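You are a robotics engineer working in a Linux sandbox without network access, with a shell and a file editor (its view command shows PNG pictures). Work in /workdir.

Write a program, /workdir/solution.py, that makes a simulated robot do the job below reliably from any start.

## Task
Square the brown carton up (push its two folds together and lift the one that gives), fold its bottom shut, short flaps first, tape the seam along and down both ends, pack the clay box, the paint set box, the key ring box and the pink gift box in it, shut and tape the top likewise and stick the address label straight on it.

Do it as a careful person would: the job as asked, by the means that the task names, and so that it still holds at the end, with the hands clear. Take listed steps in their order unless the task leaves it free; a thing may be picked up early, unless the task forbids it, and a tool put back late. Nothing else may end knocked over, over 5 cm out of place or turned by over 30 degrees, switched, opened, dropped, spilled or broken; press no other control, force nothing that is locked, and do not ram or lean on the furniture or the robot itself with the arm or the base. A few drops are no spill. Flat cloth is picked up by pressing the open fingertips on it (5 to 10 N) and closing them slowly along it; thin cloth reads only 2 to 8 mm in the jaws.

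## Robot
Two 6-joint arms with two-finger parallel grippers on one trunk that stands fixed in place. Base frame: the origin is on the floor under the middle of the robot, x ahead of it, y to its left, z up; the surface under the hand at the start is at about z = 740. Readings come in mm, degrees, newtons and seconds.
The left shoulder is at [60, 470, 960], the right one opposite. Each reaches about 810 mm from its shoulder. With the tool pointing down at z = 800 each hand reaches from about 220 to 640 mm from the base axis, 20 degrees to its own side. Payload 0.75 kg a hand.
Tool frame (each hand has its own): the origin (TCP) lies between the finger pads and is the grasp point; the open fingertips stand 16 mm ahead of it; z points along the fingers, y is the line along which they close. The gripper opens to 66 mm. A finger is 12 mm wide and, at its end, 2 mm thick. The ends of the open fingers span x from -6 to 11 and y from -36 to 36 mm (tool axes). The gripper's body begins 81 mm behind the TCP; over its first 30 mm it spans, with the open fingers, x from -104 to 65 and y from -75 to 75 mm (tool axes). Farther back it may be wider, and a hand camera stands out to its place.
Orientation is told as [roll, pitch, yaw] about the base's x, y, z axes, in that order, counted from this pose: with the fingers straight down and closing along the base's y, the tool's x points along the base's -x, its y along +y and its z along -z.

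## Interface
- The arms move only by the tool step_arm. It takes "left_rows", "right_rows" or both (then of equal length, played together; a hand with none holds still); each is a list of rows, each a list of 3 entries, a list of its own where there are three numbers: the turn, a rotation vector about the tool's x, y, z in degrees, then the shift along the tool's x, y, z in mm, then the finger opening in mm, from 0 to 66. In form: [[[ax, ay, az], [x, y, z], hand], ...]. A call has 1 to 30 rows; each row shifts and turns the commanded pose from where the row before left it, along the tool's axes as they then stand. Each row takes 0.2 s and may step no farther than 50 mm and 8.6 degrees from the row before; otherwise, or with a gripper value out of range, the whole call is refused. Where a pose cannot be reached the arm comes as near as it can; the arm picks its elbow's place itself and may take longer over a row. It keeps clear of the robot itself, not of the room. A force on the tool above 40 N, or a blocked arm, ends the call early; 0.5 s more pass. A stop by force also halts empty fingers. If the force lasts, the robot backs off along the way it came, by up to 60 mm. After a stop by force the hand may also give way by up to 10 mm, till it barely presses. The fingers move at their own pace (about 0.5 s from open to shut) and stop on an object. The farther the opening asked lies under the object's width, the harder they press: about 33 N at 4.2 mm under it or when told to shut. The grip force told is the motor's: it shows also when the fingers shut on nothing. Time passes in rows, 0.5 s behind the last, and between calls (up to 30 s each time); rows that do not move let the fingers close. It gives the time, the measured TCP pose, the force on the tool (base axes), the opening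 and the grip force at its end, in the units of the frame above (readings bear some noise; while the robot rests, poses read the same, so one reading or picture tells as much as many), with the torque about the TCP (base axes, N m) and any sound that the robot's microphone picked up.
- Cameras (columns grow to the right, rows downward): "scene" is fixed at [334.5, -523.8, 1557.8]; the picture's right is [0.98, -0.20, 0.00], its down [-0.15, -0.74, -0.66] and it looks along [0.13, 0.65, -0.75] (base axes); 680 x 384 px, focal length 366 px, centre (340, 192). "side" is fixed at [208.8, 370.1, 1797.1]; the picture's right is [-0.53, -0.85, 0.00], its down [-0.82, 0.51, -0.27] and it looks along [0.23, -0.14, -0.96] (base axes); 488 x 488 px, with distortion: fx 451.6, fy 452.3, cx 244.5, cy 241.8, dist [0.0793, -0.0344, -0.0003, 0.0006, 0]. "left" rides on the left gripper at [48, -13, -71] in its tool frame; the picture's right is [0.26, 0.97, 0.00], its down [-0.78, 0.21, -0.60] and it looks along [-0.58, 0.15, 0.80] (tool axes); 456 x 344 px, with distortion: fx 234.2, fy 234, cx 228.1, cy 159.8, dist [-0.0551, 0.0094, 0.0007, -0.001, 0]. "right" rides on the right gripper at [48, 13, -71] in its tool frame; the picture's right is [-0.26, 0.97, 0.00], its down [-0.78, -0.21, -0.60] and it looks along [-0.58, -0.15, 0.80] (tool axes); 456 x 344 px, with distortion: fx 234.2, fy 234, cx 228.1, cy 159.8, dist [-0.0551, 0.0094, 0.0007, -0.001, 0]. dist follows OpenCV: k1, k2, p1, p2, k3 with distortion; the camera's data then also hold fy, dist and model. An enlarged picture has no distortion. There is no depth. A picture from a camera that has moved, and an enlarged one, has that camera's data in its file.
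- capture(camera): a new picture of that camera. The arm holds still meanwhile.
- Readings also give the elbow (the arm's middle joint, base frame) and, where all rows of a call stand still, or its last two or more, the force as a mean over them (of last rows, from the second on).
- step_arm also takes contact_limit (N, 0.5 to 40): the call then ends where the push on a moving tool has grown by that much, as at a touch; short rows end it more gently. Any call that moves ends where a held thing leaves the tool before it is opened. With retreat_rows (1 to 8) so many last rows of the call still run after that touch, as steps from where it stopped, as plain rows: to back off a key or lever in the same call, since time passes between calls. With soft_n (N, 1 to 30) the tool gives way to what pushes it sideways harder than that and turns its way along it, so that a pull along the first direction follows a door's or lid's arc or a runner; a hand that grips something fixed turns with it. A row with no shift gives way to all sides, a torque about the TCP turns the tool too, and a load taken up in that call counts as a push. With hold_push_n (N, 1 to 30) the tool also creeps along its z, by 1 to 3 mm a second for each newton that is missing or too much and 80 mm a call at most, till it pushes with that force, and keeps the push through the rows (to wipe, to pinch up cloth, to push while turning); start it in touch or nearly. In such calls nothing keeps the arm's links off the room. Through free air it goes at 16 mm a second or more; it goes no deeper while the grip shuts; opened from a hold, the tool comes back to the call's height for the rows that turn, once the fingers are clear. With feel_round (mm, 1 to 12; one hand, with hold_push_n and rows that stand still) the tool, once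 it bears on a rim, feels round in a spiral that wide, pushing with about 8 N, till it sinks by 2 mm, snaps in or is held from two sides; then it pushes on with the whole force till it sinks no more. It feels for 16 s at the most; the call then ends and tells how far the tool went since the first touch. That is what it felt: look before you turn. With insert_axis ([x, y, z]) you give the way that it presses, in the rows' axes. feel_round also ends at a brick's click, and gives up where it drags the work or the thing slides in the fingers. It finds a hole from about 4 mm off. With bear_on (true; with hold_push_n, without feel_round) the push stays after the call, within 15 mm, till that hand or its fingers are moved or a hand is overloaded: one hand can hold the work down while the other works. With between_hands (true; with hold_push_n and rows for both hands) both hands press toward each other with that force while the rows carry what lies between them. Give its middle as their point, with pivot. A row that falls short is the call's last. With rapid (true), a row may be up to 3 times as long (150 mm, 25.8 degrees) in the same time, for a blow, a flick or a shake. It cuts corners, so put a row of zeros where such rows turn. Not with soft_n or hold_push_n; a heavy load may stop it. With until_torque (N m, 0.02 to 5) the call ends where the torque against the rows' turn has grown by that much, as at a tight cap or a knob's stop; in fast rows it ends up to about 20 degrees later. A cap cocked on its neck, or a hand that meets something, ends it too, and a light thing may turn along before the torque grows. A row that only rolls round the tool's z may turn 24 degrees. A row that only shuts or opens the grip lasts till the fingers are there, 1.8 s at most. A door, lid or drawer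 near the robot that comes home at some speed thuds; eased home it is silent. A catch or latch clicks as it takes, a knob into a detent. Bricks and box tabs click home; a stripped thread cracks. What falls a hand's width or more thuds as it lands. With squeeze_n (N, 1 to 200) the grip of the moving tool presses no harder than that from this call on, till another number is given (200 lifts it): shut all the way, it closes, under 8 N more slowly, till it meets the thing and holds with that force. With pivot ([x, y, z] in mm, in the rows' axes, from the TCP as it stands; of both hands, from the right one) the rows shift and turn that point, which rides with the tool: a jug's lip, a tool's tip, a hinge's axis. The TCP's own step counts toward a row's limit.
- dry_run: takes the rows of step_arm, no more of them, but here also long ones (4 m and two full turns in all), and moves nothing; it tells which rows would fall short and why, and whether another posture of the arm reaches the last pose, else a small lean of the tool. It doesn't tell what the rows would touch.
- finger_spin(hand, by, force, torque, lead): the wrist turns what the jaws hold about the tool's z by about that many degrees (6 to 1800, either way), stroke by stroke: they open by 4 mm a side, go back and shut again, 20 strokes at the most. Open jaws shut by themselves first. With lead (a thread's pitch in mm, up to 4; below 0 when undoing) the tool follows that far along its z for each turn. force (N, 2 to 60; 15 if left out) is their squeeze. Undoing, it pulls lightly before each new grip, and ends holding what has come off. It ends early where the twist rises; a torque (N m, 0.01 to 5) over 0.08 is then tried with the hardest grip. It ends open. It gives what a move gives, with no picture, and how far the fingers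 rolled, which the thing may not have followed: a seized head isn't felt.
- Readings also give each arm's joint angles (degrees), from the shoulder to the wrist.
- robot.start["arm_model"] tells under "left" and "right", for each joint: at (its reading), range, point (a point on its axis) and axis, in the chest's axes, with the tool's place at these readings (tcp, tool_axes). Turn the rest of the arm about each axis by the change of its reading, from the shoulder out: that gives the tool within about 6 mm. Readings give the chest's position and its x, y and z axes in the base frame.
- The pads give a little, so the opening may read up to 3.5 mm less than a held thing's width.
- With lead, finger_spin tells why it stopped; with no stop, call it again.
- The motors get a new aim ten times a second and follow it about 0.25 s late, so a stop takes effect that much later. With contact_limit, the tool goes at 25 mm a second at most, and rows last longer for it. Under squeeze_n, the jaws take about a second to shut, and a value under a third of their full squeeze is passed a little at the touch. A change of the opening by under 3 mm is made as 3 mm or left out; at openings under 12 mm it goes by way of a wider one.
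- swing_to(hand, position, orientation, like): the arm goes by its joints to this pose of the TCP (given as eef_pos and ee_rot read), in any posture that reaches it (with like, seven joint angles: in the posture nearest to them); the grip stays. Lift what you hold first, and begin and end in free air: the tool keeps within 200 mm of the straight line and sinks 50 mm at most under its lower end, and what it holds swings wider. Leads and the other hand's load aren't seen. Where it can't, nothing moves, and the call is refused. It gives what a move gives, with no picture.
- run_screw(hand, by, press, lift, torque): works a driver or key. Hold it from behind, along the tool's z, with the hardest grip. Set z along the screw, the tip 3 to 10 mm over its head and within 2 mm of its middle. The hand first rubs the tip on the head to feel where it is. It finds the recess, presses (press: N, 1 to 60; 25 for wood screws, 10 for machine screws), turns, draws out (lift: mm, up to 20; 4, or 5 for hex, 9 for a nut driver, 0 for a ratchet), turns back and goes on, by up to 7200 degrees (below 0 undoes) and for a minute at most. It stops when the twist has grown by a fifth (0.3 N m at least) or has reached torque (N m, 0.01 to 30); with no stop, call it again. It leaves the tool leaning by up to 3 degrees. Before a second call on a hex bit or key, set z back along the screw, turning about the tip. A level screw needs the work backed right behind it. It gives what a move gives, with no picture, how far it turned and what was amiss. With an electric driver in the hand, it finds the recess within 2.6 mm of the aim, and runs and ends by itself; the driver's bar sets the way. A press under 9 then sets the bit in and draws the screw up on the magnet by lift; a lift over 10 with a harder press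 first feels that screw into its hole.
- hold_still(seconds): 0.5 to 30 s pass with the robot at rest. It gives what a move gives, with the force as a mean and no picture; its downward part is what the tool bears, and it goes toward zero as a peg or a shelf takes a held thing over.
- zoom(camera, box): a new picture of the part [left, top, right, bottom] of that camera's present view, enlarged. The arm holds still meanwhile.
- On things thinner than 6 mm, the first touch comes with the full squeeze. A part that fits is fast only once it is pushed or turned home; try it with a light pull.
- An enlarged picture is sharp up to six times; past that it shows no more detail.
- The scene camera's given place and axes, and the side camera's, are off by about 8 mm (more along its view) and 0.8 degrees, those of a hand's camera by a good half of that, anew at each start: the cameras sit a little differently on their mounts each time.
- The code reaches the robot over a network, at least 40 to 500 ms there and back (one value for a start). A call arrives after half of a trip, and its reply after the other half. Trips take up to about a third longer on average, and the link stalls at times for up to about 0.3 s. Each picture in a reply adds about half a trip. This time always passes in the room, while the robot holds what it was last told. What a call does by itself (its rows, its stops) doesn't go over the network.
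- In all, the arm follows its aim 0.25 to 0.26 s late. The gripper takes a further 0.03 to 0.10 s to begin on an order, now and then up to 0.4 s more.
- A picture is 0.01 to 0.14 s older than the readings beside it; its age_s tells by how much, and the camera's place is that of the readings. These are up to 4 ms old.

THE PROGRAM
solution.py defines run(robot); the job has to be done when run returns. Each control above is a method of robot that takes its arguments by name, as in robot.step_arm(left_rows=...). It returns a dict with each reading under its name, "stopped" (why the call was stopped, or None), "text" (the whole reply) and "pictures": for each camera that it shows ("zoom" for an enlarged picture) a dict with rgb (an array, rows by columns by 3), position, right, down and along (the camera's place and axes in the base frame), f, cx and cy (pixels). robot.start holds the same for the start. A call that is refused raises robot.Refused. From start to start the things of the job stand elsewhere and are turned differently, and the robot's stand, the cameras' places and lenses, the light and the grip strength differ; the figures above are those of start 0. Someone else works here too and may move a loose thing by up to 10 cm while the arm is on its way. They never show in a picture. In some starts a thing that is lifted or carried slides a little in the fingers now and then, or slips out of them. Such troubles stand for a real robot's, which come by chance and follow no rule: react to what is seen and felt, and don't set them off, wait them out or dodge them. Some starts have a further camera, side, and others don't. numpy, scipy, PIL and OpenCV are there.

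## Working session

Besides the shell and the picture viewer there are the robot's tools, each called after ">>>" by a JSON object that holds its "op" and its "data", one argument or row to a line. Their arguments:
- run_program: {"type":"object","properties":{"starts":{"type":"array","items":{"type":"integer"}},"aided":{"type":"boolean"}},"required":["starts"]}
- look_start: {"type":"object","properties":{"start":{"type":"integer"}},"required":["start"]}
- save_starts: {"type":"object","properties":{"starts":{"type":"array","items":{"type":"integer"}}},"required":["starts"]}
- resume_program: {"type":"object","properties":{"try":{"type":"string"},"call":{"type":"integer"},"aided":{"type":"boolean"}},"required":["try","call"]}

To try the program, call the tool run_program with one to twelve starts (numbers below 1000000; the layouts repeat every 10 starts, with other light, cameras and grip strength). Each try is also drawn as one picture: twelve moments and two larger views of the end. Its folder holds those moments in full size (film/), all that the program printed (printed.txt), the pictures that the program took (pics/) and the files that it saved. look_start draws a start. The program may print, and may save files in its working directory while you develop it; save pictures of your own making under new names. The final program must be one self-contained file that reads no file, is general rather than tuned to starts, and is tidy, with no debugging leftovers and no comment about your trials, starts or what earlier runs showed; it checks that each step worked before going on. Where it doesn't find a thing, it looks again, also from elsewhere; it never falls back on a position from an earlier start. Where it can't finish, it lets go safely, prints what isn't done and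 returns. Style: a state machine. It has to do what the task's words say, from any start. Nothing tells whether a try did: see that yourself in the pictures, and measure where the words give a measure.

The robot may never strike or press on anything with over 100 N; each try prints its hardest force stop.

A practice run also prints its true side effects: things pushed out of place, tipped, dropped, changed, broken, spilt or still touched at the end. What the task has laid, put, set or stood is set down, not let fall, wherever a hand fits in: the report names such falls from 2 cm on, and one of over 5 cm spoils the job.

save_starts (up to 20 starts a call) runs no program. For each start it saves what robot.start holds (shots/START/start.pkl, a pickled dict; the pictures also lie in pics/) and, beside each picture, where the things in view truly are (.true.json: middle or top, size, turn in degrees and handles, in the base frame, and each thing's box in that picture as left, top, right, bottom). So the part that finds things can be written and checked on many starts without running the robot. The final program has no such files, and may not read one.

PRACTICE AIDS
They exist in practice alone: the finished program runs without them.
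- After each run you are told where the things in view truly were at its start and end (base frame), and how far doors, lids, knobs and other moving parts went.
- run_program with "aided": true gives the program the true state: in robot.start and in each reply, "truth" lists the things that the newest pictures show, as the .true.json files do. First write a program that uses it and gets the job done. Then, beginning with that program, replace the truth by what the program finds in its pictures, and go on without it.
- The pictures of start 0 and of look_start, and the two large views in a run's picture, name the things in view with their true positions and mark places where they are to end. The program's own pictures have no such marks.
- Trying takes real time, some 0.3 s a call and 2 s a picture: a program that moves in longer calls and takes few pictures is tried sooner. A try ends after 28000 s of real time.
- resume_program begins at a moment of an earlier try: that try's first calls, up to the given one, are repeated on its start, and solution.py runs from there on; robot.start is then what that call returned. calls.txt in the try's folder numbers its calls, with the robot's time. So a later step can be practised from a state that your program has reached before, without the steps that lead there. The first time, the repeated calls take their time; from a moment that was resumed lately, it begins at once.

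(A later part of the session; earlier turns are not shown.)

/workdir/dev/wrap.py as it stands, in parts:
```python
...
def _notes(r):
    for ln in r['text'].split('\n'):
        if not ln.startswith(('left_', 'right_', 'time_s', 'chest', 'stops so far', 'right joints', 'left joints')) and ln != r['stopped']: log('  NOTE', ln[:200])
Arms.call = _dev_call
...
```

>>> {"op": "run_program", "data": {
  "starts": [20,22,23,25],
  "aided": true
}}

```text
start 20: the program ran to its end; ended at 205 s after 110 calls; force stops 0; side effects: none; picture: runs/094_start20/film.png
truly, at the start (base frame, mm): brown carton middle [430.0, 100.0, 742.0], turned -90.0 degrees; clay box middle [522.0, 544.0, 765.0], turned 9.0 degrees; brown carton inside top [385.0, 100.0, 818.0], turned -90.0 degrees; paint set box middle [530.0, 464.0, 763.0], turned 2.0 degrees; key ring box middle [538.0, 385.0, 761.0], turned 12.0 degrees; pink gift box middle [545.0, 305.0, 767.0], turned -1.0 degrees; address label middle [469.0, -250.0, 815.0], turned -90.0 degrees; brown carton back bottom flap middle [341.0, -50.0, 751.0], turned to 0.0 degrees (shut 90.0, open 0.0); brown carton back wall middle [430.0, -50.0, 751.0], turned to 178.0 degrees (shut 90.0, open 0.0); brown carton front bottom flap middle [341.0, 100.0, 742.0], turned to 0.0 degrees (shut 90.0, open 0.0); order ware board middle [529.0, 424.0, 744.0], turned 6.0 degrees; brown carton left bottom flap middle [345.0, 135.0, 748.0], turned to 0.0 degrees (shut 90.0, open 0.0); brown carton left wall middle [430.0, 135.0, 748.0], turned to 2.0 degrees (shut 90.0, open 0.0); brown carton back top flap middle [519.0, -50.0, 751.0], turned to 0.0 degrees (shut 90.0, open 0.0); brown carton front top flap middle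 [519.0, 100.0, 742.0], turned to 0.0 degrees (shut 90.0, open 0.0); brown carton left top flap middle [515.0, 135.0, 748.0], turned to 0.0 degrees (shut 90.0, open 0.0)
truly, at the end (base frame, mm): brown carton middle [396.0, 13.0, 742.0], turned -91.0 degrees; clay box middle [522.0, 544.0, 765.0], turned 9.0 degrees; paint set box middle [530.0, 464.0, 763.0], turned 2.0 degrees; key ring box middle [538.0, 385.0, 761.0], turned 12.0 degrees; pink gift box middle [545.0, 305.0, 767.0], turned -1.0 degrees; address label middle [469.0, -250.0, 815.0], turned -90.0 degrees; brown carton back bottom flap middle [305.0, -71.0, 869.0], turned to 0.0 degrees (shut 90.0, open 0.0); brown carton left bottom flap middle [312.0, 84.0, 806.0], turned to 0.0 degrees (shut 90.0, open 0.0); brown carton front bottom flap middle [307.0, 15.0, 743.0], turned to 1.2 degrees (shut 90.0, open 0.0); brown carton back wall middle [394.0, -72.0, 869.0], turned to 124.9 degrees (shut 90.0, open 0.0); brown carton right bottom flap middle [308.0, -139.0, 804.0], turned to -0.0 degrees (shut 90.0, open 0.0); brown carton left wall middle [397.0, 82.0, 806.0], turned to 55.1 degrees (shut 90.0, open 0.0); brown carton right wall middle [393.0, -141.0, 804.0], turned to 55.1 degrees (shut 90.0, open 0.0); brown carton back top flap middle [483.0, -74.0, 869.0], turned to 0.0 degrees (shut 90.0, open 0.0); brown carton left top flap middle [482.0, 81.0, 806.0], turned to 0.0 degrees (shut 90.0, open 0.0); brown carton front top flap middle [485.0, 12.0, 742.0], turned to 0.1 degrees (shut 90.0, open 0.0)
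truly, parts that move: brown carton back bottom flap turns from 90 (shut) to 0 (open) degrees: 0 at the start, 0 to 0 on the way, 0 at the end; brown carton back wall turns from 90 (shut) to 0 (open) degrees: 178 at the start, 78.6 to 178 on the way, 124.9 at the end; brown carton front bottom flap turns from 90 (shut) to 0 (open) degrees: 0 at the start, 0 to 1.3 on the way, 1.2 at the end; brown carton left bottom flap turns from 90 (shut) to 0 (open) degrees: 0 at the start, 0 to 0 on the way, 0 at the end; brown carton left wall turns from 90 (shut) to 0 (open) degrees: 2 at the start, 2 to 101.4 on the way, 55.1 at the end; brown carton back top flap turns from 90 (shut) to 0 (open) degrees: 0 at the start, 0 to 0 on the way, 0 at the end; brown carton front top flap turns from 90 (shut) to 0 (open) degrees: 0 at the start, 0 to 0.1 on the way, 0.1 at the end; brown carton left top flap turns from 90 (shut) to 0 (open) degrees: 0 at the start, 0 to 0 on the way, 0 at the end
FAILED stand_up Stopped('out of reach')
ended in stand_up

start 22: the program ran to its end; ended at 165 s after 95 calls; force stops 1, the hardest at 40 N; side effects: carton back is still touched; carton left is still touched; picture: runs/094_start22/film.png
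truly, at the start (base frame, mm): clay box middle [449.0, 291.0, 765.0], turned 175.0 degrees; brown carton inside top [404.0, 92.0, 818.0], turned -97.0 degrees; paint set box middle [460.0, 370.0, 763.0], turned 168.0 degrees; key ring box middle [471.0, 449.0, 761.0], turned 178.0 degrees; pink gift box middle [482.0, 528.0, 767.0], turned 165.0 degrees; address label middle [481.0, -255.0, 815.0], turned -96.0 degrees; brown carton back bottom flap middle [342.0, -51.0, 751.0], turned to 0.0 degrees (shut 90.0, open 0.0); brown carton back wall middle [430.0, -62.0, 751.0], turned to 178.0 degrees (shut 90.0, open 0.0); brown carton front bottom flap middle [360.0, 98.0, 742.0], turned to 0.0 degrees (shut 90.0, open 0.0); brown carton left bottom flap middle [368.0, 132.0, 748.0], turned to 0.0 degrees (shut 90.0, open 0.0); brown carton left wall middle [452.0, 122.0, 748.0], turned to 2.0 degrees (shut 90.0, open 0.0); brown carton back top flap middle [518.0, -73.0, 751.0], turned to 0.0 degrees (shut 90.0, open 0.0); brown carton front top flap middle [536.0, 76.0, 742.0], turned to 0.0 degrees (shut 90.0, open 0.0); brown carton left top flap middle [537.0, 111.0, 748.0], turned to 0.0 degrees (shut 90.0, open 0.0); order ware board middle [471.0, 409.0, 744.0], turned 172.0 degrees; label feeder middle [507.0, -258.0, 777.0], turned -96.0 degrees
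truly, at the end (base frame, mm): brown carton middle [374.0, 71.0, 747.0], turned -90.0 degrees; clay box middle [449.0, 291.0, 765.0], turned 175.0 degrees; brown carton inside top [329.0, 75.0, 824.0], turned -90.0 degrees; paint set box middle [460.0, 370.0, 763.0], turned 168.0 degrees; key ring box middle [471.0, 449.0, 761.0], turned 178.0 degrees; pink gift box middle [482.0, 528.0, 767.0], turned 165.0 degrees; address label middle [481.0, -255.0, 815.0], turned -96.0 degrees; brown carton left wall middle [373.0, 115.0, 779.0], turned to 23.6 degrees (shut 90.0, open 0.0); brown carton right wall middle [374.0, -107.0, 787.0], turned to 23.6 degrees (shut 90.0, open 0.0); brown carton left bottom flap middle [288.0, 114.0, 779.0], turned to 0.0 degrees (shut 90.0, open 0.0); brown carton right bottom flap middle [290.0, -107.0, 787.0], turned to -0.0 degrees (shut 90.0, open 0.0); brown carton back wall middle [374.0, -63.0, 818.0], turned to 156.4 degrees (shut 90.0, open 0.0); brown carton back bottom flap middle [285.0, -63.0, 819.0], turned to 0.0 degrees (shut 90.0, open 0.0); brown carton front bottom flap middle [285.0, 71.0, 748.0], turned to 0.1 degrees (shut 90.0, open 0.0); brown carton right top flap middle [459.0, -106.0, 787.0], turned to -0.0 degrees (shut 90.0, open 0.0); brown carton left top flap middle [458.0, 115.0, 779.0], turned to 0.0 degrees (shut 90.0, open 0.0)
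truly, parts that move: brown carton back bottom flap turns from 90 (shut) to 0 (open) degrees: 0 at the start, 0 to 0 on the way, 0 at the end; brown carton back wall turns from 90 (shut) to 0 (open) degrees: 178 at the start, 156.3 to 178 on the way, 156.4 at the end; brown carton front bottom flap turns from 90 (shut) to 0 (open) degrees: 0 at the start, 0 to 0.1 on the way, 0.1 at the end; brown carton left bottom flap turns from 90 (shut) to 0 (open) degrees: 0 at the start, 0 to 0 on the way, 0 at the end; brown carton left wall turns from 90 (shut) to 0 (open) degrees: 2 at the start, 2 to 23.7 on the way, 23.6 at the end; brown carton back top flap turns from 90 (shut) to 0 (open) degrees: 0 at the start, 0 to 0 on the way, 0 at the end; brown carton front top flap turns from 90 (shut) to 0 (open) degrees: 0 at the start, 0 to 0.2 on the way, 0.2 at the end; brown carton left top flap turns from 90 (shut) to 0 (open) degrees: 0 at the start, 0 to 0 on the way, 0 at the end
FAILED square Stopped('stopped in row 7 (left hand): the force on the tool passed its limit at 40 N (the
ended in square

start 23: the program ran to its end; ended at 222 s after 111 calls; force stops 0; side effects: none; picture: runs/094_start23/film.png
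truly, at the start (base frame, mm): brown carton middle [460.0, 105.0, 742.0], turned -106.0 degrees; clay box middle [467.0, 301.0, 765.0], turned -167.0 degrees; brown carton inside top [417.0, 117.0, 818.0], turned -106.0 degrees; paint set box middle [453.0, 380.0, 763.0], turned -174.0 degrees; key ring box middle [439.0, 458.0, 761.0], turned -164.0 degrees; pink gift box middle [425.0, 537.0, 767.0], turned -177.0 degrees; address label middle [423.0, -260.0, 815.0], turned -94.0 degrees; brown carton back bottom flap middle [334.0, -15.0, 751.0], turned to 0.0 degrees (shut 90.0, open 0.0); brown carton back wall middle [420.0, -39.0, 751.0], turned to 178.0 degrees (shut 90.0, open 0.0); order ware board middle [451.0, 420.0, 744.0], turned -170.0 degrees; brown carton front bottom flap middle [374.0, 129.0, 742.0], turned to 0.0 degrees (shut 90.0, open 0.0); brown carton back top flap middle [505.0, -63.0, 751.0], turned to 0.0 degrees (shut 90.0, open 0.0); brown carton left bottom flap middle [387.0, 162.0, 748.0], turned to 0.0 degrees (shut 90.0, open 0.0); brown carton left wall middle [469.0, 139.0, 748.0], turned to 2.0 degrees (shut 90.0, open 0.0); brown carton front top flap middle [545.0, 82.0, 742.0], turned to 0.0 degrees (shut 90.0, open 0.0); brown carton left top flap middle [551.0, 116.0, 748.0], turned to 0.0 degrees (shut 90.0, open 0.0)
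truly, at the end (base frame, mm): brown carton middle [420.0, -10.0, 742.0], turned -90.0 degrees; clay box middle [467.0, 301.0, 765.0], turned -167.0 degrees; paint set box middle [453.0, 380.0, 763.0], turned -174.0 degrees; key ring box middle [439.0, 458.0, 761.0], turned -164.0 degrees; pink gift box middle [425.0, 537.0, 767.0], turned -177.0 degrees; address label middle [423.0, -260.0, 815.0], turned -94.0 degrees; brown carton back bottom flap middle [331.0, -96.0, 868.0], turned to 0.0 degrees (shut 90.0, open 0.0); brown carton left bottom flap middle [335.0, 58.0, 806.0], turned to 0.0 degrees (shut 90.0, open 0.0); brown carton front bottom flap middle [331.0, -10.0, 742.0], turned to 0.9 degrees (shut 90.0, open 0.0); brown carton back wall middle [420.0, -96.0, 868.0], turned to 125.0 degrees (shut 90.0, open 0.0); brown carton right bottom flap middle [335.0, -165.0, 804.0], turned to 0.0 degrees (shut 90.0, open 0.0); brown carton left wall middle [420.0, 59.0, 806.0], turned to 55.0 degrees (shut 90.0, open 0.0); brown carton right wall middle [420.0, -165.0, 804.0], turned to 55.0 degrees (shut 90.0, open 0.0); brown carton back top flap middle [509.0, -96.0, 868.0], turned to 0.0 degrees (shut 90.0, open 0.0); brown carton left top flap middle [505.0, 59.0, 806.0], turned to 0.0 degrees (shut 90.0, open 0.0); brown carton front top flap middle [509.0, -10.0, 742.0], turned to 0.4 degrees (shut 90.0, open 0.0)
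truly, parts that move: brown carton back bottom flap turns from 90 (shut) to 0 (open) degrees: 0 at the start, 0 to 0 on the way, 0 at the end; brown carton back wall turns from 90 (shut) to 0 (open) degrees: 178 at the start, 74.7 to 178 on the way, 125 at the end; brown carton front bottom flap turns from 90 (shut) to 0 (open) degrees: 0 at the start, 0 to 0.9 on the way, 0.9 at the end; brown carton back top flap turns from 90 (shut) to 0 (open) degrees: 0 at the start, 0 to 0 on the way, 0 at the end; brown carton left bottom flap turns from 90 (shut) to 0 (open) degrees: 0 at the start, 0 to 0 on the way, 0 at the end; brown carton left wall turns from 90 (shut) to 0 (open) degrees: 2 at the start, 2 to 105.3 on the way, 55 at the end; brown carton front top flap turns from 90 (shut) to 0 (open) degrees: 0 at the start, 0 to 0.4 on the way, 0.4 at the end; brown carton left top flap turns from 90 (shut) to 0 (open) degrees: 0 at the start, 0 to 0 on the way, 0 at the end
FAILED stand_up Stopped('out of reach')
ended in stand_up

start 25: the program ran to its end; ended at 252 s after 121 calls; force stops 1, the hardest at 40 N; side effects: carton right is still touched; carton back is still touched; picture: runs/094_start25/film.png
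truly, at the start (base frame, mm): brown carton middle [480.0, 100.0, 742.0], turned -90.0 degrees; clay box middle [461.0, 574.0, 765.0], turned 0.0 degrees; brown carton inside top [435.0, 100.0, 818.0], turned -90.0 degrees; paint set box middle [458.0, 494.0, 763.0], turned -7.0 degrees; key ring box middle [454.0, 414.0, 761.0], turned 3.0 degrees; pink gift box middle [451.0, 334.0, 767.0], turned -10.0 degrees; address label middle [519.0, -250.0, 815.0], turned -90.0 degrees; red tape gun middle [505.0, -405.0, 769.0], turned 0.0 degrees; order ware board middle [451.0, 454.0, 744.0], turned -3.0 degrees; door lever middle [139.0, 671.0, 1021.0], turned to -0.0 degrees (shut 0.0, open 40.0); orange t-shirt middle [744.0, -658.0, 772.0], its own corners (two of the hem, then the upper outer ends) [[740.0, -579.0, 741.0], [748.0, -651.0, 741.0], [646.0, -707.0, 741.0], [821.0, -603.0, 741.0]], the middle of its top edge [722.0, -742.0, 745.0], 21% lying open; brown carton left bottom flap middle [395.0, 135.0, 748.0], turned to 0.0 degrees (shut 90.0, open 0.0); label feeder middle [545.0, -250.0, 777.0], turned -90.0 degrees; brown carton left wall middle [480.0, 135.0, 748.0], turned to 2.0 degrees (shut 90.0, open 0.0); brown carton front bottom flap middle [391.0, 100.0, 742.0], turned to 0.0 degrees (shut 90.0, open 0.0)
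truly, at the end (base frame, mm): brown carton middle [428.0, 4.0, 742.0], turned -91.0 degrees; clay box middle [461.0, 574.0, 765.0], turned 0.0 degrees; brown carton inside top [383.0, 4.0, 818.0], turned -91.0 degrees; paint set box middle [458.0, 494.0, 763.0], turned -7.0 degrees; key ring box middle [454.0, 414.0, 761.0], turned 3.0 degrees; pink gift box middle [451.0, 334.0, 767.0], turned -10.0 degrees; address label middle [519.0, -250.0, 815.0], turned -90.0 degrees; brown carton right wall middle [427.0, -122.0, 817.0], turned to 79.1 degrees (shut 90.0, open 0.0); brown carton left wall middle [429.0, 102.0, 818.0], turned to 79.1 degrees (shut 90.0, open 0.0); brown carton right bottom flap middle [342.0, -121.0, 817.0], turned to 0.0 degrees (shut 90.0, open 0.0); brown carton left bottom flap middle [344.0, 103.0, 818.0], turned to 0.0 degrees (shut 90.0, open 0.0); brown carton right top flap middle [512.0, -123.0, 817.0], turned to -0.0 degrees (shut 90.0, open 0.0); brown carton left top flap middle [514.0, 101.0, 818.0], turned to 0.0 degrees (shut 90.0, open 0.0); brown carton front bottom flap middle [339.0, 5.0, 743.0], turned to 1.3 degrees (shut 90.0, open 0.0); label feeder middle [545.0, -250.0, 777.0], turned -90.0 degrees; brown carton front top flap middle [517.0, 3.0, 742.0], turned to 0.1 degrees (shut 90.0, open 0.0)
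truly, parts that move: door lever turns from 0 (shut) to 40 (open) degrees: -0 at the start, -0 to -0 on the way, -0 at the end; brown carton left bottom flap turns from 90 (shut) to 0 (open) degrees: 0 at the start, 0 to 0 on the way, 0 at the end; brown carton left wall turns from 90 (shut) to 0 (open) degrees: 2 at the start, 2 to 100.1 on the way, 79.1 at the end; brown carton front bottom flap turns from 90 (shut) to 0 (open) degrees: 0 at the start, 0 to 1.4 on the way, 1.3 at the end; brown carton left top flap turns from 90 (shut) to 0 (open) degrees: 0 at the start, 0 to 0 on the way, 0 at the end; brown carton front top flap turns from 90 (shut) to 0 (open) degrees: 0 at the start, 0 to 0.2 on the way, 0.1 at the end; brown carton back bottom flap turns from 90 (shut) to 0 (open) degrees: 0 at the start, 0 to 0 on the way, 0 at the end; brown carton back wall turns from 90 (shut) to 0 (open) degrees: 178 at the start, 79.9 to 178 on the way, 106.7 at the end
FAILED square Stopped('stopped in row 11 (right hand): the force on the tool passed its limit at 40 N (t
ended in square
```

```bash
cd /workdir; for s in 20 22 23 25; do echo == $s; sed -n '/STATE square/,$p' runs/094_start$s/log.txt | grep -v ' fit ' | cut -c1-200 | head -24; done
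```

```text
== 20
79 STATE square t 143.7
82   L1328 l e[-1.4  1.  -0.7] o0.0 F[-3  1  6] q[110  39] r e[ 0.4 -1.7 -0.2] o66.0 F[1 1 4] q[103  36]
83   L1329 l e[ 1.   0.2 -0.8] o0.0 F[-8  2  4] q[110  38] r e[ 1.8  0.3 -0.6] o66.0 F[-6 -6  2] q[102  36]
84   L1329 l e[ 1.  -0.1  0.5] o0.0 F[ 8 -4 -7] q[110  38] r e[-1.4 -0.1 -0.5] o66.0 F[ 7  6 -6] q[103  36]
85   L1329 r e[-1.6  0.4 -0.2] o66.0 F[ 1  1 -6] q[102  36]
86   L1330 l e[-0.1  1.1  1.1] o0.0 F[-2  2  4] q[110  37] r e[-1.3  1.7  1. ] o66.0 F[-3 -2  3] q[102  35]
87   L1331 r e[0.2 0.7 1. ] o66.0 F[-4 -3  4] q[102  35]
88   L1331 r e[-0.   0.5  0.2] o66.0 F[-4 -2  4] q[102  35]
89   L1332 l e[-1.1  1.9  0.4] o0.0 F[-4  8  7] q[110  37] r e[ 0.6 -1.9 -0.1] o66.0 F[-3 -8  4] q[101  35]
90   L1335 l e[-0.5 -1.2  1. ] o0.0 F[ 8 11  0] q[110  37] r e[0.  0.7 0.1] o66.0 F[ 8 -6 -6] q[101  35]
91   L1337 l e[-2.6 -1.7  0.4] o0.0 F[ 3 13 -1] q[110  37] r e[-2.8  0.3  0.6] o66.0 F[ 7 -6  0] q[105  35]
93   L1341 l e[ 8.4 12.8 -0.6] o0.0 F[ 2 10  4] q[116  33] r e[ 5.7 -7.  -0.2] o65.6 F[ -6 -14  15] q[101  41]
94   L1342 l e[-1.2 -0.3  1.7] o0.0 F[ 8 -5 -5] q[125  49]
95   L1343 r e[-0.7  1.5 -0.7] o65.2 F[7 6 3] q[100  40]
96   L1344 r e[-0.5  1.1  4.1] o65.6 F[6 5 0] q[111  43]
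97   L1345 r e[-1.   0.1  0.7] o66.0 F[ 3  3 -5] q[112  51]
97 STATE slide t 187.1
103    truth C[396.0, 13.0, 742.0] y-91.0 t0 Bw=124 lw=55 rw=55
103 STATE stand_up t 191.6
106 !! step_arm Stopped out of reach [('l', array([240.5,  -0.7, 880.5])), ('r', array([ 327.8, -441.1, 1062.3]))]
106   NOTE left hand out of reach, approached as far as the arm can: row 6 (row 6: the arm would meet the robot's body; short by 3.0 mm and 0.0 degrees)
106   L1361 l e[0. 0. 0.] o44.0 F[-1  3  4] q[89 79]
106 FAILED stand_up Stopped('out of reach') 
107 END C[396.0, 13.0, 742.0] y-91.0 t0 clay box[522.0, 544.0, 765.0] y9.0 t0 paint set[530.0, 464.0, 763.0] y2.0 t0 key ring [538.0, 385.0, 761.0] y12.0 t0 pink gift[545.0, 305.0, 767.0] y-1.0 t0 add
== 22
79 STATE square t 141.1
82   L1328 l e[ 1.4 -0.6  0.6] o0.0 F[ 0 -1  4] q[127  27] r e[ 1.7 -0.4  0.6] o66.1 F[2 2 4] q[112  33]
83   L1329 l e[-0.7  0.4 -0.7] o0.0 F[ 2 -1  3] q[127  26] r e[ 0.6 -0.3 -0.7] o66.1 F[2 1 4] q[113  32]
84   L1330 l e[-2.6  0.8 -0.4] o0.0 F[-4  2  5] q[127  26] r e[-0.4  0.  -0.8] o66.1 F[1 1 4] q[113  31]
85   L1331 r e[-1.7 -0.7 -1.4] o66.1 F[-4 -5  3] q[113  31]
86   L1331 r e[-0.2 -1.2  0.2] o66.1 F[ 0 -1 -7] q[112  32]
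87   L1331 r e[1.6 0.5 0.8] o66.1 F[ 7  7 -5] q[113  31]
88   L1332 l e[-2.5  2.6 -1.3] o0.0 F[-6  9  6] q[127  25] r e[-0.4  0.8  0. ] o66.1 F[-3 -9  3] q[111  31]
89   L1335 l e[-2.6 -0.4 -1.1] o0.0 F[ 6 11 -4] q[127  26] r e[-0.3  3.   0.3] o66.1 F[ 8 -6 -4] q[112  31]
90   L1337 l e[-4.8 -0.8 -1. ] o0.0 F[ 4 10 -4] q[127  26] r e[-2.6  3.6  2. ] o66.1 F[ 7 -6 -1] q[115  33]
91 !! step_arm Stopped stopped in row 7 (left hand): the force on the tool passed its limit at 40 N (the readings are from after the stop); the commanded pose is now the measured one [('l', array([343
91   L1341 l e[0. 0. 0.] o0.0 F[3 0 0] q[122  26] r e[0. 0. 0.] o66.1 F[-4 -5  3] q[117  35]
91 FAILED square Stopped('stopped in row 7 (left hand): the force on the tool passed its limit at 40 N (the readings are from after the stop); the commanded pose is now the measured one') 
92 END C[374.0, 71.0, 747.0] y-90.0 t3 clay box[449.0, 291.0, 765.0] y175.0 t0 paint set[460.0, 370.0, 763.0] y168.0 t0 key ring [471.0, 449.0, 761.0] y178.0 t0 address l[481.0, -255.0, 815.0] y-96.0 
93 END C[374.0, 71.0, 748.0] y-90.0 t3 clay box[449.0, 291.0, 765.0] y175.0 t0 paint set[460.0, 370.0, 763.0] y168.0 t0 key ring [471.0, 449.0, 761.0] y178.0 t0 pink gift[482.0, 528.0, 767.0] y165.0 t
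== 23
79 STATE square t 157.1
80   NOTE head pan, tilt: [4.2, 57.2]
81   NOTE head pan, tilt: [4.2, 57.2]
82   NOTE head pan, tilt: [4.2, 57.2]
82   L1328 l e[ 1.1  1.7 -2. ] o0.0 F[1 1 3] q[131  28] r e[-0.1  0.5  1.2] o66.0 F[1 2 4] q[103  37]
83   NOTE head pan, tilt: [4.2, 57.2]
83   L1329 l e[ 1.3 -0.4  1. ] o0.0 F[ 2 -1 -8] q[131  28] r e[-0.5  0.1 -0.4] o66.0 F[0 1 2] q[103  37]
84   NOTE head pan, tilt: [4.2, 57.2]
84   L1329 l e[-0.  -1.2  1.2] o0.0 F[ 4 -2 -7] q[131  28]
85   NOTE head pan, tilt: [4.2, 57.2]
85   L1329 l e[ 0.9 -1.1 -0.5] o0.0 F[ 1 -1  2] q[131  28]
86   NOTE head pan, tilt: [4.2, 57.2]
86   L1330 l e[-0.8 -0.4 -2. ] o0.0 F[-2  2  5] q[131  27] r e[-0.4  0.4  0.7] o66.0 F[2 1 4] q[103  36]
87   NOTE head pan, tilt: [4.2, 57.2]
87   L1331 r e[-0.2 -1.2 -1.2] o66.0 F[-2 -2  4] q[103  36]
88   NOTE head pan, tilt: [4.2, 57.2]
88   L1331 r e[-0.7 -1.6 -2. ] o66.0 F[-3 -3  3] q[103  36]
89   NOTE head pan, tilt: [4.2, 57.2]
89   L1331 r e[-1.2 -0.9 -1.1] o66.0 F[ 5  5 -6] q[103  36]
90   NOTE head pan, tilt: [4.2, 57.2]
90   L1332 l e[-1.7  0.8 -2.1] o0.0 F[-6  8  4] q[130  26] r e[-1.1 -1.6 -1. ] o66.0 F[ -6 -12   4] q[101  37]
91   NOTE head pan, tilt: [4.2, 57.2]
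91   L1335 l e[-2.3 -2.  -2.1] o0.0 F[ 6 10 -3] q[130  26] r e[-1.5  1.6 -1.3] o66.0 F[10 -5 -6] q[101  36]
92   NOTE head pan, tilt: [4.2, 57.2]
== 25
80 STATE square t 167.0
83   L1328 l e[-1.7  0.3 -2.3] o0.0 F[-2  1  4] q[120  31] r e[ 0.6 -1.4  0.6] o66.0 F[2 1 4] q[102  39]
84   L1329 l e[ 0.7 -0.7  0.9] o0.0 F[ 4 -3 -5] q[120  31] r e[-0.4 -0.3 -1.3] o66.0 F[-6 -6  4] q[102  39]
85   L1329 l e[ 2.  -0.6  1.5] o0.0 F[ 7 -3 -7] q[120  30] r e[-1.   0.4 -1.3] o66.0 F[ 0  1 -6] q[102  39]
86   L1329 l e[ 1.   0.1 -0.7] o0.0 F[-2  0  2] q[120  30] r e[-0.2  0.9 -0.1] o66.0 F[ 0  1 -8] q[102  39]
87   L1330 l e[-0.6  0.5 -1. ] o0.0 F[-4  2  6] q[120  30] r e[1.3 2.2 3.8] o66.0 F[1 2 3] q[102  37]
88   L1331 r e[ 0.2  1.  -0.3] o66.0 F[-2 -2  3] q[102  37]
89   L1331 r e[ 0.2  1.  -0.3] o66.0 F[-2 -2  4] q[102  37]
90   L1331 r e[-0.1  0.8 -1.1] o66.0 F[-2 -2  3] q[102  37]
91   L1332 l e[ 0.7  1.5 -0.8] o0.0 F[-4  8  4] q[119  29] r e[-1.7 -1.7 -1.9] o66.0 F[-4 -9  4] q[101  38]
92   L1335 l e[-0.3 -1.  -1.1] o0.0 F[ 5 10 -4] q[119  29] r e[-1.7  0.9 -2.2] o66.0 F[11 -5 -4] q[101  37]
93   L1337 l e[-1.2 -0.6 -1.1] o0.0 F[ 4 12 -2] q[119  29] r e[-3.5  1.5 -0.9] o66.0 F[ 8 -7 -1] q[104  39]
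95   L1341 l e[ 8.5 14.7 -1.1] o0.0 F[-2 12  5] q[106  36] r e[ 4.8 -7.6  0.9] o65.2 F[-10 -15  18] q[94 45]
96   L1342 l e[0.3 0.6 0.3] o0.0 F[ 9 -4 -4] q[115  53]
97   L1343 r e[-0.2  3.2  0.7] o64.9 F[10  6  6] q[93 45]
98   L1344 r e[1.1 0.8 2.1] o65.8 F[8 4 0] q[103  48]
99   L1345 r e[-0.2  0.8 -1.4] o66.0 F[ 7  4 -3] q[104  56]
99 STATE slide t 215.4
105    truth C[441.0, 20.0, 742.0] y-90.0 t0 Bw=125 rw=54 lw=54
105 STATE square t 220.4
108   L1328 l e[-1.4  0.4  0.3] o0.0 F[-2  1  5] q[102  34] r e[-0.4  0.4 -0.2] o66.0 F[2 1 4] q[108  39]
109   L1329 l e[-0.7  0.2 -0.8] o0.0 F[-6  4  5] q[102  34]
110   L1330 l e[ 1.8 -1.8  8.9] o0.0 F[-9  8 18] q[101  34] r e[ 2.9 -3.5  2. ] o65.8 F[ 0 -4  8] q[108  37]
111   L1331 r e[ 2.1 -4.6  0.2] o65.8 F[-2 -7 12] q[108  37]
```

```bash
cd /workdir; grep -n -A32 'def square' runs/091_start12/solution.py | tail -16 | cut -c1-170; grep -n -A16 'def chisels' runs/091_start12/solution.py | grep by_angle; for s in 12 13 8; do grep -A14 'STATE square' runs/091_start$s/log.txt | tail -5 | cut -c1-150;  grep truth runs/091_start$s/log.txt | head -4 | cut -c1-100; done; grep -h 'left wall turns' -o runs/091*/printed.txt; sed -i "s/'stops so far', /'stops so far', 'head pan', /" dev/wrap.py; python3 dev/mos.py 4 400 'runs/094_start22/film/*' | tail -1; ls runs/094_start22/film
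```

```text
1250-        self.move_both(*[chisels(flat, angle, aside, 0, lifts - (4.5 * ramp(angle, 8, 20), 0)) for angle in range(3, 22)])
1251-        if not 3 < closed - span() < 16:
1252-            self.move_both(*[chisels(flat, angle, aside, 0, lifts) for angle in range(20, 1, -2)])
1253-            self.move_both(chisels(flat, 2, aside, 1, lifts), chisels(flat, 2, aside, 6, lifts + 60), step=8)
1254-            raise Trouble('the walls did not part')
1255-        self.move_both(*opening_path(flat, goal, aside, np.arange(22, 102, 2.5)))
1256-        self.shift(LEFT, goal.t * 12 + Z * 12, goal.t * 30 + Z * 60, goal.t * 70 + Z * 70, step=12)
1257-        self.move(RIGHT, *[chisels(goal, angle, aside)[1] for angle in (*range(104, 133, 4), *range(128, 99, -4))])
1258-        self.move(RIGHT, *[chisels(goal, angle, aside, 2, (0, -3))[1] for angle in range(96, 71, -3)], step=4)
1259-        self.shift(RIGHT, Z * 50 - goal.t * 40)
1260-        self.expect(goal.folded(skew=77))
1261-        return self.slide
1262-
1263-    def stand_up(self):
1264-        """Pinch the top wall by its bottom flap and tip the tube on end, bottom up."""
1265-        lying = self.carton
1021-    def by_angle(angles, values):
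1025-    along = carton.t * by_angle((20, 35, 60, 90, 104, 115), (25, 13, 9, 4, 3, 0)) * (not off)
1026-    down = Z * by_angle((15, 35, 60, 90, 130), (0, 3, 9, 14, 12)) * (not off)
1030-                   square @ rot(X, -by_angle((65, 100), (28, 41))) @ DOWN, 0, -along, spot=(0, -2, 16)),
1031-            placed(notch, square @ rot(X, by_angle((8, 45, 90), (15, 40, 45))) @ DOWN, 66, along - down,
92   L1256 l e[ 1.6 -0.4  0.9] o0.0 F[ 8 -4 -4] q[121  50]
93   L1257 r e[-4.6  4.7 -4.2] o65.1 F[8 8 2] q[101  41]
94   L1258 r e[-0.8  4.8  9.3] o65.2 F[5 3 4] q[111  45]
95   L1259 r e[-0.5  0.9  0.1] o66.0 F[ 1  2 -6] q[112  53]
95 STATE slide t 187.2
68    truth Bw=178 rw=2 lw=2
79    truth C[363.0, 87.0, 742.0] y-89.0 t0 lw=2 fbf=0 Bw=178 rw=2 ftf=0
101    truth C[408.0, -13.0, 742.0] y-89.0 t0 Bw=106 rw=73 lw=73
116    truth C[309.0, 28.0, 866.0] y-71.0 t90 fbf=1 Bbf=0 lw=73 rw=73 Bw=106
92   L1255 l e[ 8.3 13.1 -2.3] o0.0 F[ 0 10  4] q[110  34] r e[ 3.3 -5.9  2. ] o65.1 F[-10 -15  16] q[102  43]
93   L1256 l e[-0.3  0.7 -0.5] o0.0 F[ 8 -3 -5] q[120  50]
94   L1257 r e[-6.5  3.8 -3.4] o65.5 F[7 7 2] q[101  42]
95   L1258 r e[-1.2  4.   7.5] o65.9 F[9 4 1] q[110  46]
96   L1259 r e[-1.5  1.9  2. ] o65.9 F[ 1  0 -6] q[111  54]
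68    truth C[460.0, 105.0, 742.0] y-106.0 t0 Bw=178 rw=2 lw=2
79    truth C[362.0, 124.0, 742.0] y-90.0 t0 lw=2 fbf=0 Bw=178 rw=2
102    truth C[424.0, -15.0, 742.0] y-90.0 t0 Bw=106 lbf=0 lw=73 rw=73
117    truth C[312.0, 35.0, 866.0] y-72.0 t90 lbf=0 fbf=1 Bbf=0 lw=72 rw=72 Bw=107
112   L1255 l e[11.3 13.2 -1.9] o0.0 F[ 1 11  2] q[116  33] r e[ 4.5 -5.9  1.6] o65.3 F[ -8 -13  16] q[104  41]
113   L1256 l e[ 1.1 -1.   1.9] o0.0 F[ 9 -4 -4] q[125  49]
114   L1257 r e[-4.1  1.9 -4.6] o65.3 F[7 8 3] q[104  40]
115   L1258 r e[0.2 2.8 8.9] o65.3 F[2 3 4] q[114  44]
116   L1259 r e[ 0.1  0.4 -0.3] o65.9 F[ 0  2 -6] q[114  53]
68    truth Bw=178 lw=2
79    truth fbf=0 lw=2 Bw=178 ftf=0
99    truth Bbf=0 lbf=0 Bw=178 lw=2 fbf=0 Btf=0 ftf=0
122    truth C[388.0, -21.0, 742.0] y-90.0 t0 Bbf=0 Bw=107 Btf=0 lbf=0 rbf=0 lw=72 rw=72
/workdir/runs/094_start23 12 (750, 1600, 3)
00_0s.png
01_7s.png
02_20s.png
03_40s.png
04_52s.png
05_69s.png
06_92s.png
07_110s.png
08_126s.png
09_146s.png
10_162s.png
11_165s.png
```

```bash
cd /workdir; ls runs/094_start22/pics | tail -5; cat runs/094_start22/calls.txt | tail -8 | cut -c1-200; grep -B1 -A3 'STATE slide' runs/094_start22/log.txt | cut -c1-200; grep truth runs/094_start22/log.txt; python3 dev/mos.py 2 700 runs/094_start22/film/11* $(ls runs/094_start22/pics/*.png | tail -2)
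```

```text
113_side.png
114_zoom.json
114_zoom.png
115_zoom.json
115_zoom.png
88 155.9 s step_arm
89 157.1 s step_arm
90 162.0 s step_arm
91 163.9 s step_arm
92 164.0 s capture
93 164.2 s capture
94 164.4 s zoom
95 164.6 s zoom
61    note tape gun [ 405.6 -448.6    2.6  765.7] [456.0, -429.0, 769.0] 2.0
62 STATE slide t 114.4
68    fit 4 [449.9  86.9  82.6   2.4   0.    0.    0.    0. ] doubt [0.2 0.2 0.1 0.1] share 0.98 583
68    truth C[448.0, 87.0, 742.0] y-97.0 t0 Bw=178 lw=2
71   L1308 l e[-0.7 -0.4  0.9] o65.5 F[ 0  0 13] q[68 62] r e[-0.7 -0.8  2.4] o65.2 F[ 1 -1 16] q[71 61]
--
73   L1310 l e[-1.3  0.1 -1.5] o66.1 F[ 0 -1 -6] q[89 59] r e[ 0.7 -1.7 -2. ] o66.1 F[ 0  0 -6] q[84 61]
73 STATE slide t 136.8
79    fit 4 [364.9  86.8  90.4   1.8   0.    0.    0.    0. ] doubt [0.3 0.2 0.1 0.2] share 0.57 326
79    truth C[362.0, 86.0, 742.0] y-89.0 t0 lw=2 Bw=178 fbf=0 ftf=0
79 STATE square t 141.1
68    truth C[448.0, 87.0, 742.0] y-97.0 t0 Bw=178 lw=2
79    truth C[362.0, 86.0, 742.0] y-89.0 t0 lw=2 Bw=178 fbf=0 ftf=0
/workdir/runs/094_start23 3 (1137, 1400, 3)
```

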